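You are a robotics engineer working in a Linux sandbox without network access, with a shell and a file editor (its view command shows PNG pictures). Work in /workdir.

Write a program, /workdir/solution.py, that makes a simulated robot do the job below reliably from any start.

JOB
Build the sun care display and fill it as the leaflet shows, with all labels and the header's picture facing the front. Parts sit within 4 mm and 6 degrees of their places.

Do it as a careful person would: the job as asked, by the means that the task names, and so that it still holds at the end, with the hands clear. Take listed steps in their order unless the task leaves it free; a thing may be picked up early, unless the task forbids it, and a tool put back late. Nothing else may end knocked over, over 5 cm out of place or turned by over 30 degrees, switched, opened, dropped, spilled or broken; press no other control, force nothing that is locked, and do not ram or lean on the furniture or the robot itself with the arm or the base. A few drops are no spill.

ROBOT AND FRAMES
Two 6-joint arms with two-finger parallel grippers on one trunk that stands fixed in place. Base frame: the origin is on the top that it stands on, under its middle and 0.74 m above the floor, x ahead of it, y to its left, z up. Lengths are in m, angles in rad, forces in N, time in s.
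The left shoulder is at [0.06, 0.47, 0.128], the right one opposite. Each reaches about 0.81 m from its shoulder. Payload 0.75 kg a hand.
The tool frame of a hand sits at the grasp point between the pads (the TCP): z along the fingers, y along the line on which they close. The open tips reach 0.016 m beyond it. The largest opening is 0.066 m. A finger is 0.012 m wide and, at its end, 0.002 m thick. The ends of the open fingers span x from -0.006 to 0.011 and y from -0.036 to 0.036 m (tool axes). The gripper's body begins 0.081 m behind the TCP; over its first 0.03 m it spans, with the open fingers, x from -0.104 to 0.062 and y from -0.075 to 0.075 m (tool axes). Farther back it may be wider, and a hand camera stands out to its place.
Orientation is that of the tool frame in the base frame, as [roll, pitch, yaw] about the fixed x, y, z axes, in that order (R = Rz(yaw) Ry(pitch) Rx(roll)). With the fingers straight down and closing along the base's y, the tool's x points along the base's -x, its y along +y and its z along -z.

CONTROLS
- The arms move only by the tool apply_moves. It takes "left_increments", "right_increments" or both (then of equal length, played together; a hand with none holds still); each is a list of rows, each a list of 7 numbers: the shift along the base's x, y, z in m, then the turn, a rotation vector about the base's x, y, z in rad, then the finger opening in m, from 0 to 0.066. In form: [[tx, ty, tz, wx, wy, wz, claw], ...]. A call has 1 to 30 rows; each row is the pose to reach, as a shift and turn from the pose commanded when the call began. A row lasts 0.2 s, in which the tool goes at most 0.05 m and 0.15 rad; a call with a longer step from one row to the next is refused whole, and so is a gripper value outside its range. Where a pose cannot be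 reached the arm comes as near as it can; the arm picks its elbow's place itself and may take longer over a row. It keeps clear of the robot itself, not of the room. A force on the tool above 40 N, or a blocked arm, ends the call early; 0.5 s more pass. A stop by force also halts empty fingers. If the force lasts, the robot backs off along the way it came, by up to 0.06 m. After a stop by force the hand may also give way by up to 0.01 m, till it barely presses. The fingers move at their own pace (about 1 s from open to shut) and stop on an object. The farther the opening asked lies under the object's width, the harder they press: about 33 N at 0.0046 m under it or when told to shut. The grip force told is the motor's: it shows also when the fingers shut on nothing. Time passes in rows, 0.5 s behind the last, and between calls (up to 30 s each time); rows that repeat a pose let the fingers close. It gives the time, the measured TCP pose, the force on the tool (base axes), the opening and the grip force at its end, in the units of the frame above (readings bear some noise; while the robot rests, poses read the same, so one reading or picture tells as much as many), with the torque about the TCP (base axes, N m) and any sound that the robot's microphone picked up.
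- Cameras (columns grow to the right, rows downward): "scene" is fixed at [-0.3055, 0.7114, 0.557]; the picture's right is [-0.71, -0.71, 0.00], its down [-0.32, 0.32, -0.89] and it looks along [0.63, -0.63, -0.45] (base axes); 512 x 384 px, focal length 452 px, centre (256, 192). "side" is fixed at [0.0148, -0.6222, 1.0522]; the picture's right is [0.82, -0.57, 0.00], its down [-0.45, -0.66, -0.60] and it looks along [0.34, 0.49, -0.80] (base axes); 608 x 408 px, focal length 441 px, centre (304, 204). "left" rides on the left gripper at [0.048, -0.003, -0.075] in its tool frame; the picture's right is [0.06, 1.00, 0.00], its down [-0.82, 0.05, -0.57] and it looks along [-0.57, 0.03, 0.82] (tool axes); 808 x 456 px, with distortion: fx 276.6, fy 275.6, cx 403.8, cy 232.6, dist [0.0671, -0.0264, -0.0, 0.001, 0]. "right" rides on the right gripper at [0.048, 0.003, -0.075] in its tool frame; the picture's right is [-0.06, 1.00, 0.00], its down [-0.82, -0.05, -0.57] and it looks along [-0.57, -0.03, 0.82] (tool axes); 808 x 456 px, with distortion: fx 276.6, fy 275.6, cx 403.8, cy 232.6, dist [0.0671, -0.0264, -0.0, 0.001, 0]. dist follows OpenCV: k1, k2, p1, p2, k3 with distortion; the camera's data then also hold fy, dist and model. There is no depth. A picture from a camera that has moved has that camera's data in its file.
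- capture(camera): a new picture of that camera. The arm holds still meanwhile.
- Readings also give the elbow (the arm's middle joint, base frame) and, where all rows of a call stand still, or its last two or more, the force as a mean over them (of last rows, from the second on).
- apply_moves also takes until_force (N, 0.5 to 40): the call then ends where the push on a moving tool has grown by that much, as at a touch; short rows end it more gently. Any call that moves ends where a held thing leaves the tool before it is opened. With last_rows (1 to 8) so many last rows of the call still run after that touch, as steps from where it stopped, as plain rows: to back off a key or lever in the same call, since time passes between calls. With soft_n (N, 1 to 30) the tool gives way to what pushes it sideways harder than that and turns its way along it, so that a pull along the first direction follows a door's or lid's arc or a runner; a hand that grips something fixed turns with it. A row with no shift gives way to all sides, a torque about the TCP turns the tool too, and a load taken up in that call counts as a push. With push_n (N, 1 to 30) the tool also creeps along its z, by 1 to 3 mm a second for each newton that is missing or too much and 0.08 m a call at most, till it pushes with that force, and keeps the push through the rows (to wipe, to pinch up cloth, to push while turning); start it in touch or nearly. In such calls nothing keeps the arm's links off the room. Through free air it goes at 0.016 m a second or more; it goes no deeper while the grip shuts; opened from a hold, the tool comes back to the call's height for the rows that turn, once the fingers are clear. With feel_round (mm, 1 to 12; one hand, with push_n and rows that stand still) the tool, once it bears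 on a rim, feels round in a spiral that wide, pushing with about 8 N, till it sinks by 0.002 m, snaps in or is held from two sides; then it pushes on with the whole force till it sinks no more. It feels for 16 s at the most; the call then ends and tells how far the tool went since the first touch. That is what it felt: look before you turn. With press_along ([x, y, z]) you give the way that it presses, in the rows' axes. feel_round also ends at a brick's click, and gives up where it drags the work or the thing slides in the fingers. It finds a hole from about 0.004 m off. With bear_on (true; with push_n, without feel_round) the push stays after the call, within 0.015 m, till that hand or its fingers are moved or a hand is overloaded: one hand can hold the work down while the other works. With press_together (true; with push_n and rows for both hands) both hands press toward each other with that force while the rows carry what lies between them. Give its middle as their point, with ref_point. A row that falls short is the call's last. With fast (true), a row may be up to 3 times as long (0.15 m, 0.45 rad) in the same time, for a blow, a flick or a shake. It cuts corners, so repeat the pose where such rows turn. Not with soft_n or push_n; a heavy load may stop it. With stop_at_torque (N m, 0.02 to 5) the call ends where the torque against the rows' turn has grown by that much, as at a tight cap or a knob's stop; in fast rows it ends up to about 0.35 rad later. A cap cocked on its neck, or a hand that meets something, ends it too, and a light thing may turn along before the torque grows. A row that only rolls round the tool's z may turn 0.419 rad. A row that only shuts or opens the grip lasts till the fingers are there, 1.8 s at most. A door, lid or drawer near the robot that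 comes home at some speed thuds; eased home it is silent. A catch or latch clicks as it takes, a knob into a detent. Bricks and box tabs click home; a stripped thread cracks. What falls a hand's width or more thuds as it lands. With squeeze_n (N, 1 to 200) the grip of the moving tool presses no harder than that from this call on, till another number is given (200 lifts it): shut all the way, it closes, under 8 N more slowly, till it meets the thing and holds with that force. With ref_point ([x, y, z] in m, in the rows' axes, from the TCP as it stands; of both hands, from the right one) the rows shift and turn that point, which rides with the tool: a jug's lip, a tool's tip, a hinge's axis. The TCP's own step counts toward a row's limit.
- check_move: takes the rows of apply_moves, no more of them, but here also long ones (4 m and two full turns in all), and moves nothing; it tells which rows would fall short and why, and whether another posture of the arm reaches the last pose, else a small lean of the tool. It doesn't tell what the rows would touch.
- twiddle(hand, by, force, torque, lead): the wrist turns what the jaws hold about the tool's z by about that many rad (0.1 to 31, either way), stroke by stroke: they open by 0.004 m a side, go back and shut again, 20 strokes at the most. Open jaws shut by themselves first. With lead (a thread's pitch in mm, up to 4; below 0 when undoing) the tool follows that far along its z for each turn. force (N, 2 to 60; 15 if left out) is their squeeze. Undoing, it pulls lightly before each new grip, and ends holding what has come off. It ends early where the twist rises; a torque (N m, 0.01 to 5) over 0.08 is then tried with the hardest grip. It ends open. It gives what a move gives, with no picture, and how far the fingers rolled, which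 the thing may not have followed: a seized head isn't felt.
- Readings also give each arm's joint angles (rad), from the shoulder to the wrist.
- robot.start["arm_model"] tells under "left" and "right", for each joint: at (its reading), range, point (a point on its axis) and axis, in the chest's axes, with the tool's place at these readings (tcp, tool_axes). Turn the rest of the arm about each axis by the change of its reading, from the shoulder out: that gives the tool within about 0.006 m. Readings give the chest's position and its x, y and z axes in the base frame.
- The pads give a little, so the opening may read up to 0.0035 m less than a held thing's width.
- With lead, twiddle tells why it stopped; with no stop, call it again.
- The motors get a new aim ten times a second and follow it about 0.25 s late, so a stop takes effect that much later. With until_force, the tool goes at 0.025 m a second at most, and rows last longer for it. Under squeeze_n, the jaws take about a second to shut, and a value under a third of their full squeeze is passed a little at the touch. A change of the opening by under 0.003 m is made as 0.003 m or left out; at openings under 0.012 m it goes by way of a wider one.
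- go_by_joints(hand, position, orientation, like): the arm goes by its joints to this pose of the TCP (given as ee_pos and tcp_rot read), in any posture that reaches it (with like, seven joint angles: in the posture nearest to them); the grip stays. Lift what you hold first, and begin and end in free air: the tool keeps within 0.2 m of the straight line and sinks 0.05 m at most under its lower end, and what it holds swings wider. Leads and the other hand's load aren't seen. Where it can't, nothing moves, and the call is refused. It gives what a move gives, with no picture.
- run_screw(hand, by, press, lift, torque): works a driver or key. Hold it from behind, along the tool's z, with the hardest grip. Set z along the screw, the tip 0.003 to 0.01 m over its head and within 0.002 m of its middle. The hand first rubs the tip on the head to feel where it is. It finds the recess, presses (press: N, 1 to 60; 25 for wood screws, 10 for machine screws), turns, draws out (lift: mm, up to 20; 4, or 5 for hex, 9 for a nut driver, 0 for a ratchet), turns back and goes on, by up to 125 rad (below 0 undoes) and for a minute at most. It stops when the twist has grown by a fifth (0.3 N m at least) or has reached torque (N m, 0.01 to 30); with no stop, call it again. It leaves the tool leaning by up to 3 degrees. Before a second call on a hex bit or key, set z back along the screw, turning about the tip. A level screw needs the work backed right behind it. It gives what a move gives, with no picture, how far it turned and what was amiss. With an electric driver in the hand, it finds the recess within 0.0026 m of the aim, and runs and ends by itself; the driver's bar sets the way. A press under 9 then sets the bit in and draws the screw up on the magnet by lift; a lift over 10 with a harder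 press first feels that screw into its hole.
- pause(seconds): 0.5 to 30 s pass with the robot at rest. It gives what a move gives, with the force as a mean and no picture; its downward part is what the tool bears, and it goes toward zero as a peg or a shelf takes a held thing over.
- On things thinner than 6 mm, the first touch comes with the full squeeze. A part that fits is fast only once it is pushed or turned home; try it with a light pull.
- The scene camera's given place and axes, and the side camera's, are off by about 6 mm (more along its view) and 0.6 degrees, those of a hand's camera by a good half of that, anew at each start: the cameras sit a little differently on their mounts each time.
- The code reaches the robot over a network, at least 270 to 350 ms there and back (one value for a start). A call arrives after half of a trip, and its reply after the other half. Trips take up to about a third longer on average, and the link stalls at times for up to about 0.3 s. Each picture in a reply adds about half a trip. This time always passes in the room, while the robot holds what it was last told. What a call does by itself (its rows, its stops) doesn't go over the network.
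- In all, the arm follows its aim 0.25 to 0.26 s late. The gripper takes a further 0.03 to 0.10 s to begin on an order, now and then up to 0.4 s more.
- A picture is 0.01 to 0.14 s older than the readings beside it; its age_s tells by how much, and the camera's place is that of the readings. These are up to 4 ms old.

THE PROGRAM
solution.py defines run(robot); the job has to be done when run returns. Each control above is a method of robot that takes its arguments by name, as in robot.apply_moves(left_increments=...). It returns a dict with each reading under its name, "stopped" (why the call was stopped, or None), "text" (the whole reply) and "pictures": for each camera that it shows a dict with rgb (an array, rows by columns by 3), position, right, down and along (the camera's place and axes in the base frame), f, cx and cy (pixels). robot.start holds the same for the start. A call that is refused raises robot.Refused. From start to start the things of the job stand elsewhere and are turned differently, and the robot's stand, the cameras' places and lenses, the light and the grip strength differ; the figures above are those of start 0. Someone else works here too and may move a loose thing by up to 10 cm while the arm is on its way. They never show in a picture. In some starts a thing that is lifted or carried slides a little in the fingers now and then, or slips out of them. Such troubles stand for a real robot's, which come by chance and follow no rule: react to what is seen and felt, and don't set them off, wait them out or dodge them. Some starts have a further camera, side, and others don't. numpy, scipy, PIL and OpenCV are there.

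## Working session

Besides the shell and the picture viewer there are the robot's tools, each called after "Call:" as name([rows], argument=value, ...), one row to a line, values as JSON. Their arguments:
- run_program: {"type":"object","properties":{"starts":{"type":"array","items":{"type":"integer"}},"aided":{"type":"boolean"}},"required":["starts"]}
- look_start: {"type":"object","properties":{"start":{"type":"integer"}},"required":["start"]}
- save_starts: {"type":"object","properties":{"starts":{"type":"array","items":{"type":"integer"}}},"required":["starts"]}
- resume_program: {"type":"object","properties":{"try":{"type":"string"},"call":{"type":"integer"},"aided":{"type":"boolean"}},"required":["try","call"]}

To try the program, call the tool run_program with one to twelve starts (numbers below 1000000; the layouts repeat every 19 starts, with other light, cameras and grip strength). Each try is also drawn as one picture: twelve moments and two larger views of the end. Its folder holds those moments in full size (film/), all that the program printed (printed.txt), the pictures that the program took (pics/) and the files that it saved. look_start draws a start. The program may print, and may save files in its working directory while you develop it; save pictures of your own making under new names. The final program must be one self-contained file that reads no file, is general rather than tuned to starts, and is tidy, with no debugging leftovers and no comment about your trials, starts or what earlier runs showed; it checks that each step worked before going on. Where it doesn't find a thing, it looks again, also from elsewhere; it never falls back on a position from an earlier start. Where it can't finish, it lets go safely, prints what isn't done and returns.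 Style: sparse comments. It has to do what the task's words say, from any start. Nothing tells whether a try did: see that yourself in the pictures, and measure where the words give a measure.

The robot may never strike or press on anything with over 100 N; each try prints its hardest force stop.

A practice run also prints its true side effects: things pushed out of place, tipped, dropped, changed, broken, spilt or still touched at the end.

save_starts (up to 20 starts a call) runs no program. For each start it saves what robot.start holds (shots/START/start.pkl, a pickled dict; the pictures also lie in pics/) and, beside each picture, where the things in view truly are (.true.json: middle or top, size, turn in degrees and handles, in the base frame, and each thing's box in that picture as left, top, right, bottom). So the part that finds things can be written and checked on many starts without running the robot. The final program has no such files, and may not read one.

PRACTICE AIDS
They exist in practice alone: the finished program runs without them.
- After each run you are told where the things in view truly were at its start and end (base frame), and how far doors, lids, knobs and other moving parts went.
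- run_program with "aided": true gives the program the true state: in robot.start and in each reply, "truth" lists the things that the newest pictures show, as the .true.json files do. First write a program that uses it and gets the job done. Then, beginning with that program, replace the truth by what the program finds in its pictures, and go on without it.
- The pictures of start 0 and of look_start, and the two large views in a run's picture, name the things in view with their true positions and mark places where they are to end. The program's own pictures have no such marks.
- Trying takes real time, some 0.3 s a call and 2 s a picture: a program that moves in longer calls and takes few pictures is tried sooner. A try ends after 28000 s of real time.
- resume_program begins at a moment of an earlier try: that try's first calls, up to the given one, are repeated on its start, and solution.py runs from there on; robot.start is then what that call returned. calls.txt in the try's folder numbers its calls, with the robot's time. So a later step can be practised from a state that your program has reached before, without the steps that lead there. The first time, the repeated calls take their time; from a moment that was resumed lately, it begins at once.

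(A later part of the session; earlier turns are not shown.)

View /workdir/tmp/a.png

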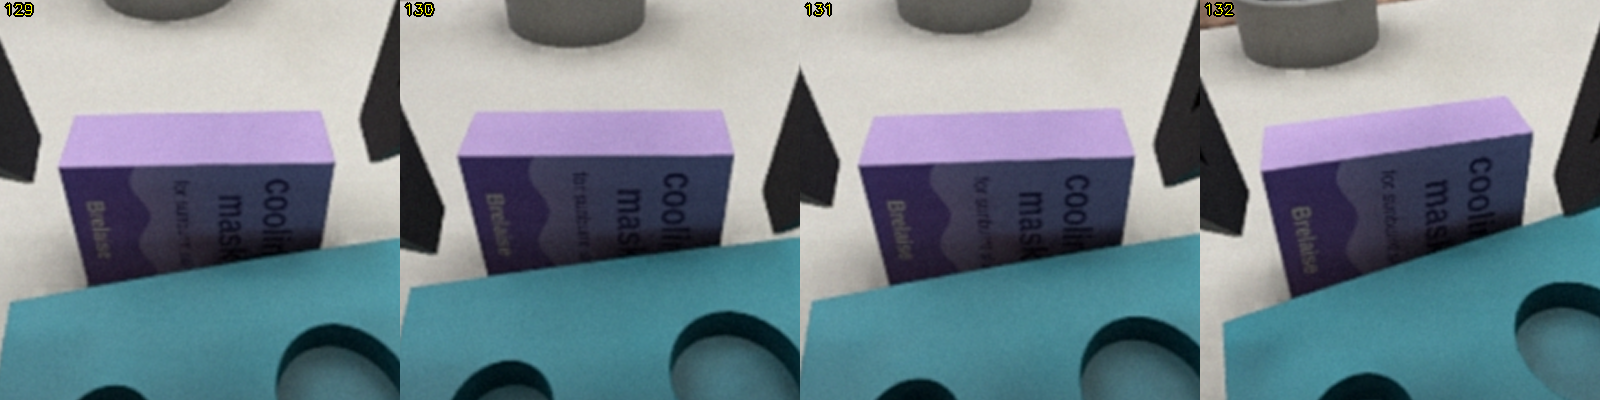

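```bash
cd /workdir && ls && wc -l src/*.py && cat tmp/cfg.json && cat src/a_base.py src/d_parts.py
```

```text
build.sh
dev
pics
runs
shots
solution.py
src
start0
tmp
   118 src/a_base.py
   117 src/b_shape.py
   237 src/c_see.py
   186 src/d_parts.py
   115 src/e_belief.py
   248 src/f_arm.py
   132 src/g_room.py
   459 src/h_eyes.py
   227 src/i_plan.py
   249 src/j_hands.py
   190 src/k_job.py
  2278 total
{"drop": {"32": [[0, 0.45], [5, 0.53], [8, 0.57]], "33": [[1, 0.66], [6, 0.53], [11, 0.65]], "34": [[4, 0.07], [7, 0.35], [9, 0.66]], "35": [[0, 0.47], [10, 0.64], [12, 0.12]], "36": [[2, 0.35], [5, 0.21], [9, 0.4]], "37": [[1, 0.42], [7, 0.06], [11, 0.19]], "38": [[4, 0.23], [6, 0.65], [8, 0.55]], "39": [[5, 0.15], [10, 0.57], [12, 0.14]], "40": [[0, 0.45], [7, 0.13], [9, 0.05]], "41": [[4, 0.62], [8, 0.19], [11, 0.19]], "42": [[1, 0.69], [6, 0.62], [10, 0.24]], "43": [[5, 0.67], [7, 0.4], [9, 0.49], [12, 0.18]]}, "lean": {"32": 7, "35": -7, "37": -6, "39": 6, "43": -7}}"""Builds the sun care display and fills it, steering both arms by their hand cameras."""
from contextlib import suppress

import cv2
import numpy as np
from scipy.spatial import ConvexHull
from scipy.spatial.transform import Rotation

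UP = np.array([0.0, 0.0, 1.0])
DEG = np.pi / 180
MM = 0.001
UNITS = np.repeat([MM, DEG], 3)


class Trouble(Exception):
    """A step did not work out."""


# ---------------------------------------------------------------- poses

def rx(a):
    c, s = np.cos(a), np.sin(a)
    return np.array([[1, 0, 0], [0, c, -s], [0, s, c]])


def ry(a):
    c, s = np.cos(a), np.sin(a)
    return np.array([[c, 0, s], [0, 1, 0], [-s, 0, c]])


def rz(a):
    c, s = np.cos(a), np.sin(a)
    return np.array([[c, -s, 0], [s, c, 0], [0, 0, 1]])


def turn(vector):
    return cv2.Rodrigues(np.array(vector, float))[0]


def turn_of(R):
    return Rotation.from_matrix(R[:3, :3]).as_rotvec()


def pose(p=(0, 0, 0), R=None):
    T = np.eye(4)
    T[:3, 3] = p
    if R is not None:
        T[:3, :3] = R
    return T


def inv(T):
    return pose(-T[:3, 3] @ T[:3, :3], T[:3, :3].T)


def apply(T, points):
    return np.asarray(points) @ T[:3, :3].T + T[:3, 3]


def apply_all(poses, points):
    return points @ poses[:, :3, :3].transpose(0, 2, 1) + poses[:, None, :3, 3]


def nudge(x):
    """The pose of a small shift x[:3] and turn x[3:]."""
    return pose(x[:3], turn(x[3:]))


def offset(A, B):
    """The x for which A @ nudge(x) is B."""
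    D = inv(A) @ B
    return np.r_[D[:3, 3], turn_of(D)]


def shifted(T, by):
    return pose(T[:3, 3] + by, T[:3, :3])


def between(A, B, share):
    return A @ nudge(offset(A, B) * share)


def adjoint(T):
    """Carries a nudge of the frame T over to the frame in which T is given."""
    R, p = T[:3, :3], T[:3, 3]
    return np.block([[R, np.cross(p, R.T).T], [np.zeros((3, 3)), R]])


def spread(shift, angle):
    """A covariance of nudges from deviations in mm and degrees."""
    return np.diag(np.r_[np.broadcast_to(shift, 3) * MM, np.broadcast_to(angle, 3) * DEG] ** 2)


def unit(v):
    return v / np.maximum(np.linalg.norm(v, axis=-1, keepdims=True), 1e-12)


def wrap(a):
    return (a + np.pi) % (2 * np.pi) - np.pi


def yaw_of(T):
    return np.arctan2(T[1, 0] - T[0, 1], T[0, 0] + T[1, 1])


def lean_of(T):
    return np.arccos(np.clip(T[2, 2], -1, 1))


def upright(T, z=None):
    return pose([T[0, 3], T[1, 3], T[2, 3] if z is None else z], rz(yaw_of(T)))


def pointing(heading, lean=0.0, flip=False):
    """Tool axes with the fingers leaning from straight down toward a heading."""
    return rz(heading) @ ry(np.pi - lean) @ rz(np.pi * flip)


# ---------------------------------------------------------------- parts

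X_AXIS, Y_AXIS = np.eye(3)[:2]
PAD = np.array([0.003, 0.0, 0.007])
LYING = [rx(90 * DEG)]
GRIP = np.dtype([("pose", float, (4, 4)), ("width", float), ("cost", float)])


def grips(spot, across, width, leans, cost=0.0, rise=0.0):
    """Tool poses in a thing's frame, with the pads on a spot (mm) and leaning from upright about their line.

    A rise moves the spot toward the side that the hand comes from, for a thin thing that lies flat.
    """
    found = []
    for lean in leans:
        for flip in (1, -1):
            z, y = turn(across * lean * DEG) @ -UP, across * flip
            T = pose((spot - rise * unit(z * [1, 1, 0])) * MM, np.c_[np.cross(y, z), y, z]) @ pose(-PAD)
            found.append((T, width * MM, cost + min((lean / 60) ** 2, 2) + 0.3 * (lean * flip > 0)))
    return found


def fan(most, step):
    return np.arange(-most, most + 1, step)


def round_grips(z, width, leans, cost=0.0):
    return [g for a in range(0, 180, 15) for g in grips((0, 0, z), rz(a * DEG) @ X_AXIS, width, leans, cost)]


SLANTS = np.outer((-1, 1), (40, 55, 70, 90, 112, 135)).ravel()


class Kind:
    """What is known of a kind of thing; lengths are given in mm.

    paint: points by colour. turns: in how many turns it looks right, 0 for any. lying: how it may lie after a fall.
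    patch: points on a mark, plain points, and the ranges of their ratio in saturation on the front and the back.
    ink: how dark the lines of a round label are along their length. foot: how high it stands at first.
    tilt, lead: how far it is tipped (degrees) and held back to find its hole. snug: it seldom goes straight in.
    """

    def __init__(self, name, shape, paint=None, grips=(), turns=1, lying=(), patch=None, ink=None, squeeze=16, foot=0,
                 tilt=(5, 5), lead=(1.5, 1.5), snug=False):
        self.name, self.shape, self.turns = name, shape.done(), turns
        self.grips, self.patch, self.squeeze = np.array(list(grips), GRIP), patch, squeeze
        self.tilt, self.lead, self.snug = np.array(tilt, float), np.array(lead, float), snug
        self.ink = ink and np.array([list(line) for line in ink], float)
        self.round = shape.round = turns == 0 or ink is not None
        self.paint = {colour: points * MM for colour, points in (paint or {}).items()}
        self.colour = next(iter(self.paint), None)
        self.rests = np.array([pose(UP * foot * MM + shape.middle * UP)] + [pose(R=R) for R in lying]) @ pose(-shape.middle)
        self.sole = shape.corners[shape.corners[:, 2] < shape.low[2] + 0.0004]
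        self.hull = thinned(np.vstack([shape.corners, shape.points]), 0.016)
        front = np.flatnonzero(shape.points[:, 1] < shape.low[1] + 1e-4)[::3]
        self.rim = [(shape.points + step * shape.along)[front] * [1, 0, 1] for step in (0, MM)]
        size = shape.high - shape.low
        margin = 0.025 * (size > 0.15 * size.max())
        cloud = np.random.default_rng(1).uniform(shape.low - margin, shape.high + margin, (3000, 3))
        self.halo = cloud[(np.abs(shape.distance(cloud) - 0.016) < 0.007) & (cloud[:, 2] > 0)][:40]


def look_alike(a, b):
    if {a.colour, b.colour} & {None, "pale"}:
        return a.colour == b.colour
    return abs(COLOURS[a.colour][0] - COLOURS[b.colour][0]) < COLOURS[a.colour][1] + COLOURS[b.colour][1]


def plinth_kind():
    shape = Shape(4).box(300, 170, 2, 26)
    shape.step = 2.5
    for x, r in ((0, 18), (62, 18), (-62, 18), (122, 13), (-122, 13)):
        shape.hole(ellipse(r, r, 26, x, -44))
    for x in (-118, 118):
        shape.hole(rectangle(x - 3.5, x + 3.5, 7.5, 48.5, 26))
    shape.hole(rectangle(-111, 111, 67.5, 72.5, 26))
    return Kind("plinth", shape, {"teal": lattice(np.linspace(-140, 140, 7), (-76, -15, 20, 58, 79), [26])})


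def support_kind():
    shape = Shape(2).plate(mirrored([(20, 0), (20, 14), (28, 14), (28, 54), (14, 54), (14, 69), (12, 71)]), -2.9, 2.9)
    for half, z0, z1 in ((20, 0, 14), (28, 14, 54), (14, 54, 70)):
        shape.fill(*(rectangle(-half, half, -2.9, 2.9, z) for z in (z0, z1)))
    held = grips((0, 0, 42), X_AXIS, 56, fan(60, 6), 0.3) + grips((0, 0, 46), Y_AXIS, 6, fan(30, 10))
    held += grips((0, 0, 40), X_AXIS, 56, SLANTS, 3, rise=7.2)
    paint = {"pale": np.vstack([lattice((-14, 0, 14), [0], (6, 22, 34, 46)), lattice((-7, 7), [0], [63])])}
    return Kind("support", shape, paint, held, 2, LYING, squeeze=25, tilt=(6, 7), lead=(2.5, 2), snug=True)


def shelf_kind():
    shape = Shape(4).box(269.6, 55.6, 0, 14)
    shape.step = 2.5
    for s in (-1, 1):
        shape.hole(ellipse(18, 18, 14, s * 72)).hole(rectangle(s * 118 - 4, s * 118 + 4, -15, 15, 14))
    shape.hole(rectangle(-31, 31, -13, 13, 14))
    held = [g for x in (0, -30, 30, -60, 60) for g in grips((x, 0, 11), Y_AXIS, 56, fan(42, 7), abs(x) / 40)]
    held += [g for x in (-42.5, 42.5) for g in grips((x, 0, 15), X_AXIS, 23, fan(28, 7), 3)]
    paint = {"cream": lattice((-129, -102, -43, 43, 102, 129), (-21, 0, 21), [14])}
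    return Kind("shelf", shape, paint, held, 2, squeeze=28, tilt=(0, 0), lead=(3, 1))


def header_kind():
    shape = Shape(4).plate(mirrored([(109.8, 0), (109.8, 205), (13, 205), (13, 191)]), -2, 2)
    for x0, x1, z0, z1 in ((-110, 110, 0, 191), (-110, -13, 191, 205), (13, 110, 191, 205)):
        shape.fill(*(rectangle(x0, x1, -2, 2, z) for z in (z0, z1)))
    held = grips((0, 0, 178), Y_AXIS, 4, fan(56, 7))
    held += [g for x in (-28, 28, -60, 60) for g in grips((x, 0, 190), Y_AXIS, 4, fan(70, 7), abs(x) / 20)]
    paint = {"sky": lattice(np.linspace(-98, 98, 6), [-2], (45, 62, 80, 155, 196))}
    return Kind("header", shape, paint, held, squeeze=33, foot=6, tilt=(2.2, 3), lead=(1.5, 2), snug=True)


def topper_kind():
    arc = [(29.8 * np.cos(a), 23 + 29.8 * np.sin(a)) for a in np.linspace(0, np.pi, 25)]
    outline, shape = [(29.8, 0)] + arc + [(-29.8, 0)], Shape(2)
    for y0, y1 in ((-6, -2.65), (2.65, 6)):
        shape.plate(outline, y0, y1)
    shape.fill(*(np.array([(x, y, z) for x, z in outline]) for y in (-6, 6)))
    paint = {"gold": np.vstack([lattice((-20, 0, 20), [0], (18, 34)), [[0, 0, 46]]])}
    held = grips((0, 0, 39), Y_AXIS, 12, fan(63, 7)) + grips((0, 0, 21), X_AXIS, 60, SLANTS, 3, rise=4.5)
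    return Kind("topper", shape, paint, held, 2, LYING, squeeze=25, tilt=(8, 6), lead=(0, -2), snug=True)


def tube_kind(colour):
    rings = [(16, 16, 0), (16, 16, 18), (16.2, 16.1, 19), (16.6, 15.7, 32), (17.9, 14.6, 46), (19.6, 12.1, 62),
             (21.8, 8.4, 80), (23.8, 4.2, 95), (25.1, 1, 105.7), (25.1, 1, 112.2)]
    shape = Shape().lathe([rings[:5], rings[4:7], rings[6:]], (2, 8))
    paint = {colour: np.vstack([lattice((-9, 9), [0], (28, 60)), lattice((-15, 0, 15), [0], (74, 86, 98))])}
    held = grips((0, 0, 98), X_AXIS, 48, fan(60, 10), 0.3) + grips((0, 0, 106), Y_AXIS, 8, fan(50, 10))
    held += [g for a in fan(40, 10) for g in grips((0, 0, 36), rz(a * DEG) @ X_AXIS, 33, SLANTS, 5)]
    patch = lattice(fan(10, 5), [0], range(43, 68, 4)), lattice(fan(12, 6), [0], (75, 77, 89, 91)), (0, 0.5), (0.72, 1.3)
    for points in patch[:2]:
        a, b = (np.interp(points[:, 2], np.array(rings)[:, 2], np.array(rings)[:, k]) for k in (0, 1))
        points[:, 1] = -b * np.sqrt(1 - (points[:, 0] / a) ** 2)
    return Kind(colour + " tube", shape, paint, held, lying=[rx(97 * DEG)], patch=patch)


def bottle_kind(name, paint, ink):
    body, cap = [(15.4, 0), (16.9, 2), (16.9, 62.3), (12, 70.3)], [(12, 70.3), (11.9, 87.3), (10.9, 88.3)]
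    shape = Shape().lathe([[(r, r, z) for r, z in section] for section in (body, cap)], [3])
    held = round_grips(80, 24, fan(72, 12)) + round_grips(52, 34, SLANTS, 2.5)
    return Kind(name, shape, paint, held, lying=LYING, ink=ink)


def carton_kind():
    held = grips((0, 0, 68), Y_AXIS, 24, fan(60, 10)) + grips((0, 0, 68), X_AXIS, 60, fan(60, 10), 1.5)
    held += grips((0, 0, 46), X_AXIS, 60, SLANTS, 3) + grips((0, 0, 46), Y_AXIS, 24, SLANTS, 3)
    paint = {"lilac": lattice((-22, 0, 22), (-5, 5), (8, 30, 52, 74))}
    patch = lattice(fan(12, 6), [-12], (12, 15, 18)), lattice(fan(24, 12), [-12], (30, 41, 52)), (1.28, 4), (0, 0.6)
    return Kind("carton", Shape().box(59.7, 23.8, 0, 82.2), paint, held, lying=LYING + [ry(90 * DEG)], patch=patch, squeeze=14)


def balm_kind():
    shape = Shape().lathe([[(r, r, z) for r, z in ((11.2, 0), (11.7, 1), (11.7, 40), (11.9, 42), (11.9, 69.3), (10.9, 70.3))]])
    paint = {"pink": lattice((-4, 4), (-4, 4), (6, 34, 52, 64))}
    patch = *(lattice((-4, 0, 4), [-11.4], z) for z in (range(22, 28), (10, 13, 33, 36, 57, 60))), (0, 0.8), (0, 0)
    held = round_grips(59, 24, fan(72, 12)) + round_grips(42, 24, SLANTS, 2.5)
    return Kind("lip balm", shape, paint, held, turns=0, lying=LYING, patch=patch)


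def leaflet_kind():
    def sheet(xs, heights, y=0.0):
        return lattice(xs, [y], heights) @ rx(-30 * DEG).T + 7 * UP

    rings = [sheet((-210, 210), (0, 297), y)[[0, 2, 3, 1]] for y in (2, 0)]
    shape = Shape(6).skin(rings).fill(rings[1], rectangle(-210, 210, 0, 190, 0))
    teal = [sheet(np.linspace(48, 156, 5), (16, 39)), sheet((-185, -165, -145, -50, 50), [206]), sheet((-120, -85), [19])]
    pale = [sheet((-180, -30, 20, 185), (25, 65)), sheet((-105, 0, 105), (140, 230))]
    return Kind("leaflet", shape, {"teal": np.vstack(teal), "pale": np.vstack(pale)})


ALOE = ("0000023333431147621234333331113433443100000", "0000256545664246522565333564246755554210000",
        "0000000001343223431134433432149841111110000", "0000000014775347973478655553248831111000000")
AFTER_SUN = ("0012333221014677544664100133223320013332210", "0245555665323553003663113676445542137730000",
             "0001111111111000000000011100111122110011111", "0001246666666434775213798435996434897310000")
PLINTH, SUPPORT, SHELF, HEADER, TOPPER = plinth_kind(), support_kind(), shelf_kind(), header_kind(), topper_kind()
CARTON, BALM, LEAFLET = carton_kind(), balm_kind(), leaflet_kind()
TUBES = [tube_kind(colour) for colour in ("yellow", "orange", "blue")]
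GREEN = bottle_kind("green bottle", {"green": lattice((-7, 7), (-7, 7), (10, 26, 42, 58))}, ALOE)
WHITE = bottle_kind("white bottle", {"teal": lattice((-5, 5), (-5, 5), (76, 85)),
                                     "pale": lattice((-7, 7), [0], (10, 24))}, AFTER_SUN)
HOLDER = Kind("part holder", Shape(4).box(244, 80, 0, 22),
              {"wood": lattice(np.linspace(-112, 112, 7), (-33, 33), [20]), "gold": TOPPER.paint["gold"] / MM + [65, 0, 14]})
STAND = Kind("board holder", Shape(4).box(244, 90, 0, 22), turns=2)
BALL = Kind("ball", Shape(8).box(176, 110, 0, 110), {"magenta": lattice((-45, 0, 45), (-20, 20), (40, 75))}, turns=2)
```

```bash
cd /workdir && cat src/h_eyes.py
```

```text
# ---------------------------------------------------------------- finding things

ON_TABLE = spread([3, 3, 0.15], [0.08, 0.08, 4])
BUMPED = spread([2, 2, 0], [0, 0, 2])
IN_SLOT = spread([0.8, 0.8, 0.4], [1.5, 0.6, 1.0])
SWAY = spread(0, [0.6, 0, 0])
SPIN = spread(0, [0, 0, 1.5])
PARK = np.array([-0.35, -0.35, 1.45, 0, 1.9, 0])
# waist angle toward the middle, distance from the shoulder, heading and lean
SURVEY = {"left": [(62, 0.40, 35, 12), (68, 0.36, 95, 5), (45, 0.42, 5, 10), (50, 0.20, 60, 0), (25, 0.17, 5, 0), (55, 0.33, -45, 0)],
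          "right": [(62, 0.40, 35, 12), (68, 0.36, 95, 5), (45, 0.44, 20, 10), (50, 0.20, 60, 0), (66, 0.24, 135, 0),
                    (15, 0.34, 0, 0), (10, 0.17, 10, 0), (-15, 0.30, 50, 0)]}


class Thing(Frame):
    """faced: its front is known. fallen: its ends may be swapped. missed: it did not show where it should.

    tried: from where its label was looked for. failed: the arms and grips that did not work on it.
    """

    def __init__(self, belief, kind):
        super().__init__(belief)
        self.kind, self.home, self.depth = kind, None, 0.0
        self.known, self.faced, self.fallen, self.missed = False, True, False, False
        self.tried, self.failed = [], []

    @property
    def middle(self):
        return apply(self.T, self.kind.shape.middle)

    @property
    def standing(self):
        return lean_of(self.T) < 0.3

    @property
    def held(self):
        return isinstance(self.parent, JointErrors)

    @property
    def oriented(self):
        return self.faced and (self.kind.ink is None or self.belief.doubt(self.parent, self)[5, 5] < (2 * DEG) ** 2)

    def swap(self, R):
        return pose(self.kind.shape.middle, R) @ pose(-self.kind.shape.middle)

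    def turn_by(self, R):
        """Swaps sides or ends that look alike."""
        A = adjoint(inv(self.swap(R)))
        self.put(self.parent, self.local @ self.swap(R), A @ self.belief.doubt(self.parent, self) @ A.T)

    def wish(self, eyes):
        """How good places are for reading which way the thing faces."""
        kind, back = self.kind, inv(self.T)
        ways = unit(apply(back, eyes) - kind.shape.middle)
        if self.faced:
            return 4 * np.minimum(-ways[:, 1], 0.7) * (kind.ink is not None)
        if not kind.round:
            return 4 * np.minimum(np.abs(ways[:, 1]), 0.75)
        fresh = np.minimum(1, 1.3 - ways[:, 1])
        for eye in self.tried:
            fresh = np.minimum(fresh, (1 - unit(ways[:, :2]) @ unit(apply(back, eye)[:2])) / 1.3)
        return 5 * fresh + 3 * np.minimum(np.hypot(*ways[:, :2].T), 0.8)


class Cell:
    """The arms, the things on the table, and the means to see them."""

    def __init__(self, robot):
        self.belief, self.things = Belief(), []
        self.arms = self.left, self.right = [Arm(robot, hand, self.belief) for hand in SIDE]
        self.left.other, self.right.other = self.right, self.left
        self.rng = np.random.default_rng(0)
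        self.plinth = self.add(PLINTH)
        for arm in self.arms:
            arm.sample = arm.view(robot.start["pictures"][arm.hand])

    def add(self, kind):
        self.things.append(Thing(self.belief, kind))
        return self.things[-1]

    def bodies(self, without=(), arm=None, moved=None):
        """Everything solid as (pose, solids); with an arm given, the other arm too."""
        bodies = [((moved or {}).get(t, t.T), t.kind.shape.solids) for t in self.things if t.known and t not in without]
        bodies += [(np.eye(4), FIXED)] + [(pose(a.shoulder * [1, 1, 0]), FEET) for a in self.arms]
        return bodies + (arm_bodies(arm.other) if arm else [])

    def blockers(self, camera, bodies):
        back = inv(camera)
        return [(back @ T, solids) for T, solids in bodies]

    # ---- moving about

    def go(self, arm, q, needed=True):
        if q is None:
            raise Trouble("a pose is out of reach")
        balls, up = hand_balls(arm.gap), None
        if arm.load:
            hull = apply(arm.load.local, arm.load.kind.hull)
            balls, up = np.vstack([balls, np.c_[hull, np.full(len(hull), MM)]]), arm.load.local[:3, 2]
        route = Room(arm, self.bodies([arm.load], arm)).route(q, balls, up)
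        if route is None:
            if needed:
                raise Trouble("there is no clear way")
            return False
        stopped = arm.follow(route[0][1:], route[1][1:] * (0.75 if arm.load else 1.0))
        if stopped:
            raise Trouble("the arm stopped: " + stopped)
        return True

    def park(self, arm):
        q = PARK * [-arm.side, 1, 1, 1, 1, 1]
        if np.abs(arm.q - q).max() > 0.1:
            self.go(arm, q)

    def viewpoint(self, arm, thing, base=None, keys=None, avoid=()):
        """The joint angles from which a picture tells most about a thing's key points, relative to a base."""
        shape, T, mount = thing.kind.shape, thing.T, arm.camera.local
        if keys is None:
            keys = shape.corners * ([0, 0, 1] if thing.kind.round else 1)
        centre, size = apply(T, (keys.min(0) + keys.max(0)) / 2), np.linalg.norm(np.ptp(keys, axis=0))
        n = 2500
        heading, lean, aim = (self.rng.uniform(a, b, n) * DEG for a, b in ((0, 360), (0, 62), (12, 36)))
        R = Rotation.from_euler("yz", np.c_[np.pi - lean, heading]).as_matrix()
        ray = R[:, :, 2] * np.cos(aim)[:, None] - R[:, :, 0] * np.sin(aim)[:, None]
        tools = np.tile(np.eye(4), (n, 1, 1))
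        tools[:, :3, :3] = R
        tools[:, :3, 3] = centre - ray * (0.11 + 0.2 * size + 0.25 * self.rng.random((n, 1)) ** 2) - R @ mount[:3, 3]
        q = angles(tools, arm.shoulder)
        q = q[within(q)]
        if not len(q):
            return None
        gap, low, tools = Room(arm, [*self.bodies((), arm), *avoid]).clearance(q, hand_balls(OPEN))
        eyes = (tools @ mount)[:, :3, 3]
        merit = -0.12 * np.abs(q - arm.q).sum(1) - 5 * np.maximum(TRAVEL - low, 0) - 20 * np.maximum(0.04 - gap, 0)
        merit += thing.wish(eyes)
        rough = merit - np.log(np.linalg.norm(eyes - centre, axis=1)) + self.rng.normal(0, 0.5, len(q))
        order = [k for k in np.argsort(-rough) if gap[k] > 0.022 and low[k] > 0.04][:36]
        doubt = self.belief.doubt(base, thing) + spread(0.3, 0.2)
        lever = np.vstack([np.c_[np.eye(3), np.cross(p, np.eye(3))] * [[1], [1], [0.6]] for p in keys])
        watched = [(t, self.bodies([t], arm)) for t in (thing, base) if t]
        best = None, -np.inf
        for k in order:
            camera, infos = tools[k] @ mount, [0.0, 0.0]
            for j, (t, bodies) in enumerate(watched):
                X = inv(camera) @ t.T
                index, _, normals, _ = arm.sample.trace(t.kind.shape, X, self.blockers(camera, bodies))
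                if len(index) < 35:
                    break
                J = arm.sample.slopes(t.kind.shape.points[index], X, normals) @ adjoint(inv(t.T) @ T)
                infos[j] = J.T @ J * min(1.0, 40 / len(J)) * 2
            if np.ndim(infos[0]):
                shake = np.linalg.inv(np.linalg.inv(spread(0.8, 0.2)) + infos[1])
                info = np.linalg.solve(np.eye(6) + infos[0] @ shake, infos[0])
                left = np.linalg.solve(np.eye(6) + doubt @ info, doubt)
                value = merit[k] - np.log(np.trace(lever @ left @ lever.T))
                if value > best[1]:
                    best = q[k], value
        return best[0]

    def look(self, arm, *things):
        """Takes a picture and follows the things in it. Returns it, and what became of each."""
        view = arm.look()
        if arm.load is None and arm.gap > OPEN - 0.003:
            arm.sample = view
        return view, [self.track(view, thing) for thing in things]

    # ---- reading pictures

    def fit(self, view, kind, X, doubt, blockers, beyond_doubt=0.85):
        """A trustworthy fit, False if the thing is not there, None if the picture cannot tell."""
        if len(view.trace(kind.shape, X, blockers)[0]) < 30:
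            return None
        fit = view.find(kind.shape, X, doubt, blockers)
        if not fit or fit.count < 20 or fit.surprise > 18 or fit.share < (0.5 if kind in (SUPPORT, STAND) else 0.6):
            return False
        for colour, points in list(kind.paint.items())[:int(fit.share < beyond_doubt)]:
            points = apply(fit.X, points)
            shown, right = view.coloured(colour, points[view.sees(points, blockers)], faintly=True)
            edge_on = kind is HEADER and unit(inv(fit.X)[:3, 3] - kind.shape.middle)[1] > -0.3
            if shown.sum() > 3 and right.sum() < 0.4 * shown.sum() and not edge_on:
                return False
        return fit

    def fit_at(self, view, kind, T, doubt):
        """The same for a pose on the table, in a picture that may be older."""
        camera, shake, A = view.arm.camera_at(view.reading), spread(10, 2.5), adjoint(inv(T) @ self.plinth.T)
        if self.plinth.known:
            shake = A @ self.belief.doubt(view.arm.camera, self.plinth) @ A.T
        return self.fit(view, kind, inv(camera) @ T, doubt + 2 * shake, self.blockers(camera, self.bodies()))

    def track(self, view, thing, worst=None):
        """Takes in what the newest picture tells of a thing. Returns whether it shows, or None if it cannot.

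        If it fits badly, it is also looked for as far off as it may be at worst.
        """
        camera = view.arm.camera
        if thing.depth:
            thing.loosen(SWAY * (thing.kind is HEADER))
            worst = 4 * IN_SLOT
        X, doubt = self.belief.relate(camera, thing)[0], 2 * self.belief.doubt(camera, thing) + spread(0.3, 0.15)
        blockers = self.blockers(camera.T, self.bodies([thing], view.arm))
        fit = self.fit(view, thing.kind, X, doubt, blockers, 0.68)
        if fit is None:
            return None
        if worst is not None and (not fit or fit.share < 0.7):
            other = self.fit(view, thing.kind, X, doubt + 2 * worst, blockers, 0.75)
            if other and other.count >= 45 and (not fit or other.merit > fit.merit + 0.1):
                thing.loosen(worst)
                fit = other
        thing.missed = not fit
        if fit:
            self.belief.see(view.arm, thing, fit)
            if thing.kind.ink is not None:
                self.read_label(view, thing, fit.X, blockers)
            elif not thing.faced and not thing.held:
                self.read_patch(view, thing, fit.X, blockers)
        return bool(fit)

    def read_patch(self, view, thing, X, blockers):
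        """Tells a thing's front from its back, and after a fall its top from its foot."""
        kind, image, found = thing.kind, view.balanced(), []
        for end in [ry(0), ry(np.pi)][:1 + (thing.fallen and kind in (CARTON, BALM))]:
            eye = unit(inv(X @ thing.swap(end))[:3, 3] - kind.shape.middle)
            side = rz(np.arctan2(eye[0], -eye[1]) if kind.round else np.pi * (eye[1] > 0))
            patches = [apply(X @ thing.swap(end @ side), points * MM) for points in kind.patch[:2]]
            if (eye @ side)[1] < -0.5 and min(view.sees(points, blockers, MM).mean() for points in patches) > 0.9:
                colours = [view.sample(view.project(points), image).mean(0) + 1e-3 for points in patches]
                mark, plain = (1.001 - colour.min() / colour.max() for colour in colours)
                found += [end @ side @ rz(np.pi * k) for k, (a, b) in enumerate(kind.patch[2:]) if a < mark / plain < b]
        if len(found) == 1:
            thing.turn_by(found[0])
            thing.faced, thing.fallen = True, False

    def read_label(self, view, thing, X, blockers):
        """Finds how a bottle is turned from its lettering."""
        around, z = np.meshgrid(np.arange(360) * DEG, np.arange(56, 31, -1.0))
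        normals = np.stack([np.sin(around), -np.cos(around), 0 * z], -1)
        points, eye = (normals * 16.9 + UP * z[..., None]) * MM, inv(X)[:3, 3]
        shown = view.sees(apply(X, points.reshape(-1, 3)), blockers, MM).reshape(z.shape).all(0)
        weight = np.clip(((unit(eye - points) * normals).sum(2)[12] - 0.25) * 2.5, 0, 1) * shown
        grey = view.sample(view.project(apply(X, points)), view.smooth())[..., :2].mean(2)
        ink = 1 - grey / (grey[[0, 1, -1]].mean(0) + 1)
        ink = np.array([ink[a:b].mean(0) for a, b in ((3, 7), (7, 12), (14, 18), (18, 23))])
        model = np.array([np.interp(np.arange(-54, 55), np.arange(-42, 43, 2), line, 0, 0) for line in thing.kind.ink])
        window = (np.arange(360)[:, None] + np.arange(-54, 55)) % 360
        w, seen = weight[window][:, None], ink[:, window].transpose(1, 0, 2)
        seen, model = (v - (v * w).sum((1, 2), keepdims=True) / (4 * w.sum(2, keepdims=True) + 1e-9) for v in (seen, model[None]))
        power = (w * model ** 2).sum((1, 2))
        agree = (w * seen * model).sum((1, 2))
        match = agree / np.sqrt(power * (w * seen ** 2).sum((1, 2)) + 1e-9)
        cover = weight[window][:, 20:-20].mean(1)
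        match[(cover < 0.15) | (agree < 0.012 * power)] = 0
        k = match.argmax()
        thing.tried.append(apply(thing.T, eye))
        turned = wrap(k * DEG)
        news = not thing.faced or abs(turned) > 20 * DEG
        if match[k] > 0.72 + 0.03 * news and cover[k] > 0.28 + 0.07 * news and not (news and thing.held):
            if news:
                thing.turn_by(rz(turned))
                thing.loosen(spread(0, [0, 0, 20]))
            self.belief.assume(view.arm.camera, thing, X @ pose(R=rz(turned)), spread(50, [50, 50, 1 / cover[k]]))
            thing.faced = True

    def relief(self):
        """A function that tells how high the known things stand at given points."""
        top, cell = np.zeros((500, 700), np.float32), 0.003
        for corners in sorted((apply(T, s.corners) for T, solids in self.bodies() for s in solids), key=lambda c: c[:, 2].max()):
            outline = np.round(corners[:, 1::-1] / cell + [350, 150]).astype(np.int32)
            cv2.fillConvexPoly(top, cv2.convexHull(outline), float(corners[:, 2].max()))
        return lambda p: top[tuple(np.clip(np.round(p[..., k] / cell).astype(int) + o, 0, top.shape[k] - 1)
                                   for k, o in enumerate((150, 350)))]

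    def likeness(self, kind, T, eyes):
        """How well poses explain a kind's colours in the pictures, or its edges if it is as pale as the table."""
        total = 0
        for view, back in eyes:
            X, value = back @ T, 0
            for colour, points in kind.paint.items():
                shown, right = view.coloured(colour, apply_all(X, points))
                value = value + (right.mean(1) - 0.5 * shown.mean(1)) / len(kind.paint)
            if kind is SUPPORT:
                a, b = (view.project(apply_all(X, points)) for points in kind.rim)
                value = (view.ridge(a, b - a).mean(1) - 0.15) * shown.mean(1) - (shown & ~right).mean(1)
            else:
                value -= 0.6 * view.coloured(kind.colour, apply_all(X, kind.halo))[1].mean(1)
            if kind in (HEADER, LEAFLET):
                value *= (X[:, :3, 1] * X[:, :3, 3]).sum(1) > 0
            total = total + np.maximum(value, -0.15)
        return total

    def seeds(self, kind, rests, eyes, near, height):
        """Rows of x, y, yaw, two tilts and a rest from which to start a search."""
        if kind is SUPPORT:
            n = 120000
            spots = near[:2] + self.rng.normal(size=(n, 2)) * self.rng.uniform(0.03, 0.11, (n, 1))
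            tilts = self.rng.normal(0, 0.25, (n, 2)) * (self.rng.random((n, 1)) < 0.3)
            return np.c_[spots, self.rng.uniform(-np.pi, np.pi, n), tilts, np.ones(n)]
        seeds, grid = [np.zeros((0, 6))], lattice(np.arange(-0.08, 0.8, 0.008), np.arange(-0.75, 0.72, 0.008), [0])
        grid[:, 2] = height(grid)
        for k, rest in enumerate(rests):
            for anchor in apply(rest, self.rng.permutation(kind.paint[kind.colour])[:3]):
                lift = anchor[2] - min(apply(rest, kind.hull)[:, 2].min(), 0)
                votes = [view.coloured(kind.colour, apply(back, grid + UP * lift)) for view, back in eyes]
                votes = np.maximum(sum(1.3 * right - 0.3 * shown for shown, right in votes), 0) ** 2
                if votes.any():
                    spots = grid[self.rng.choice(len(grid), 900, p=votes / votes.sum())]
                    yaw = self.rng.uniform(-np.pi, np.pi, 900)
                    spots -= Rotation.from_rotvec(yaw[:, None] * UP).apply(anchor)
                    seeds.append(np.c_[spots[:, :2], yaw, np.zeros((900, 2)), np.full(900, k)])
        return np.vstack(seeds)

    def guesses(self, kind, views, near=None):
        """The poses that best explain the pictures, with their scores.

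        A thing that was lost near a point may lie on its side or on other things; else it stands on the table.
        """
        eyes = [(view, inv(view.arm.camera_at(view.reading))) for view in views]
        fallen = near is not None
        masked = [t for t in self.things if t.known and (look_alike(kind, t.kind) or fallen and t.kind is HEADER)]
        for view, back in eyes:
            view.cover([apply(back @ t.T, t.kind.shape.corners) for t in masked])
        rests, height = (kind.rests, self.relief()) if fallen else (kind.rests[:1], lambda p: 0)
        core, room = kind.shape.middle + 0.94 * (kind.hull - kind.shape.middle), Room(self.right, self.bodies())

        def poses(x):
            R = Rotation.from_euler("zxy", x[:, 2:5]).as_matrix()
            T = np.tile(np.eye(4), (len(x), 1, 1))
            T[:, :3, :3], T[:, :2, 3] = R, x[:, :2]
            T = T @ rests[x[:, 5].astype(int)]
            if not fallen:
                return T, 0
            points = apply_all(T, kind.hull)
            gaps = points[..., 2] - height(apply_all(T, core))
            T[:, 2, 3] -= gaps.min(1)
            # At rest, it bears on something on every side of its middle.
            sides = (points - (T @ np.r_[kind.shape.middle, 1])[:, None, :3]) @ ellipse(1, 1, 0, n=8).T > -0.008
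            return T, np.where(sides, gaps[..., None], 1).min(1).max(1) - gaps.min(1)

        def score(x):
            T, hover = poses(x)
            middles = (T @ np.r_[kind.shape.middle, 1])[:, :3]
            value = self.likeness(kind, T, eyes) - 0.1 * np.hypot(*x[:, 3:5].T) - 9 * (room.gaps(middles, 0) < 0)
            if fallen:
                value -= np.maximum(np.linalg.norm(middles - near, axis=1) - 0.3, 0) + 20 * np.maximum(hover - 0.003, 0)
            return np.c_[value, middles]

        x, value = self.seeds(kind, rests, eyes, near, height), []
        for size in (1, 0.8, 0.6, 0.35, 0.2, 0) if len(x) else ():
            scores, best = np.vstack([score(part) for part in np.array_split(x, 1 + len(x) // 4000)]), []
            left = np.argsort(-scores[:, 0])
            while len(left) and len(best) < (24 if fallen else 8):
                k = left[0]
                best.append(k)
                turned = np.abs(wrap((x[left, 2] - x[k, 2]) * (1 if x[k, 5] else kind.turns * (not kind.round))))
                apart = np.linalg.norm(scores[left, 1:] - scores[k, 1:], axis=1) > 0.03
                left = left[apart | (x[left, 5] != x[k, 5]) | (turned > 0.5)]
            value, x = scores[best, 0], x[best]
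            if size:
                step = self.rng.normal(size=(80 * len(x), 6)) * size * [0.014, 0.014, 0.25, 0.25, 0.25, 0]
                step[:, 3:5] *= fallen & (self.rng.random((len(step), 1)) < 0.4)
                x = np.vstack([x, np.repeat(x, 80, 0) + step])
        for view in views:
            view.cover([])
        return [(v, poses(row[None])[0][0]) for v, row in zip(value, x) if v > 0.12]

    def search(self, thing, views, near=None):
        """Looks for a thing anywhere in these pictures. If it stays unknown, it is left at the best guess."""
        kind, thing.known, best = thing.kind, False, (0, None, False)
        cameras, guesses = [view.arm.camera_at(view.reading) for view in views], self.guesses(kind, views, near)
        for value, T in guesses[:5] if near is None else guesses:
            stands, A, fits = lean_of(T) < 0.03, adjoint(pose(R=T[:3, :3].T)), []
            doubt = A @ (spread([6, 6, 1], [0.4, 0.4, 8]) if stands else spread([6, 6, 4], 9)) @ A.T
            doubt += spread(0, [2 * (kind is HEADER), 0, 0])
            for k in np.argsort([np.linalg.norm(camera[:3, 3] - T[:3, 3]) for camera in cameras]):
                fit = self.fit_at(views[k], kind, T, doubt)
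                if fit is not None:
                    fits.append((fit.merit, fit.share, cameras[k] @ fit.X) if fit else (0, 0, T))
                if len(fits) == 3:
                    break
            merits, shares, places = zip(*fits, (0, 0, T))
            sure = max(merits) > 0 if near is None else max(shares) > 0.74 and np.count_nonzero(shares) > 1
            if (sure or kind is BALL) and value + 3 * sum(merits) > best[0]:
                found = places[np.argmax(merits)]
                best = value + 3 * sum(merits), upright(found, T[2, 3]) if stands else found, stands
        _, T, stands = best
        if T is None:
            if guesses:
                thing.put(None, guesses[0][1], ON_TABLE)
            return False
        thing.put(None, T, ON_TABLE + spread(0, [2 * (kind is HEADER), 0, 0]) if stands else spread(3, 5))
        thing.known, thing.missed, thing.tried, thing.depth = True, False, [], 0.0
        thing.fallen |= not thing.standing
        thing.faced = kind.ink is None and (kind.patch is None or kind is BALM and not thing.fallen)
        return True

    # ---- getting to know the table

    def survey_pose(self, arm, waist, reach, heading, lean):
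        way = rz(-arm.side * waist * DEG) @ X_AXIS
        return arm.solve(pose(arm.shoulder * [1, 1, 0] + way * reach + UP * 0.31, pointing(-arm.side * heading * DEG, lean * DEG)))

    def survey(self, arm, stations):
        """Pictures from high up; the plinth in them shows how far off the arm's readings are."""
        views = []
        for station in stations:
            q = self.survey_pose(arm, *station)
            if q is not None:
                self.go(arm, q)
                views.append(self.look(arm)[0])
                if not self.plinth.known and self.search(self.plinth, views[-1:]):
                    self.plinth.loosen(spread([20, 20, 0], [0, 0, 4]))
                if self.plinth.known:
                    self.track(views[-1], self.plinth)
        return views

    def calibrate(self, arm):
        """Finds the camera's seat from the fingertips."""
        for _ in range(3):
            view = View(arm.robot.capture(camera=arm.hand)["pictures"][arm.hand], arm.lens.x)
            X, doubt = self.belief.relate(arm.camera, arm.wrist)[0], self.belief.doubt(arm.camera, arm.wrist)
            fit = view.find(finger_edges(arm.gap), X, doubt)
            if fit and fit.share > 0.6:
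                self.belief.see(arm, arm.wrist, fit)
                return
            self.go(arm, self.survey_pose(arm, 20, 0.3, self.rng.uniform(0, 60), 0))
        raise Trouble("the fingertips do not show")

    def watch(self, view, thing):
        """Follows the loose things around a thing, so that it shows if one was moved."""
        for other in self.things:
            if other.known and other.parent is None and other not in (thing, thing.parent) and other.kind not in (LEAFLET, BALL):
                if np.linalg.norm(other.middle - thing.middle) < 0.27:
                    other.loosen(BUMPED / 16)
                    self.track(view, other)

    def relocate(self, thing):
        """Finds a thing that is not where it was, from near its last place and then from farther off."""
        near, views, thing.known = thing.middle * [1, 1, 0], [], False
        arm = self.left if near[1] > 0 else self.right
        heading = self.rng.uniform(-np.pi, np.pi)
        for attempt in range(14):
            arm = arm.other if attempt in (6, 10) else arm
            self.park(arm.other)
            room, heading = Room(arm, self.bodies((), arm)), heading + 2.2
            focus = near + self.rng.normal(0, 0.012 * attempt, 3) if attempt % 3 == 2 else thing.middle
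            for k in range(300):
                way, out = rz(heading + self.rng.normal(0, 0.01 * k)) @ X_AXIS, self.rng.uniform(0.03, 0.14 + 0.001 * k)
                spot = focus * [1, 1, 0] - way * out + UP * self.rng.uniform(0.19, 0.31)
                q = arm.solve(pose(spot, pointing(np.arctan2(way[1], way[0]), self.rng.uniform(0, 3 * out))))
                if q is not None and room.clearance(q, hand_balls(OPEN))[0][0] > 0.04:
                    if self.go(arm, q, needed=False):
                        views.append(self.look(arm)[0])
                        self.watch(views[-1], thing)
                        for other in self.things:
                            other.known &= not (other.missed and other.parent is None and len(other.kind.grips))
                    break
            if len(views) >= 3 and self.search(thing, views[-5:], near if len(thing.kind.grips) else None):
                return
        raise Trouble(f"the {thing.kind.name} is nowhere to be seen")
```

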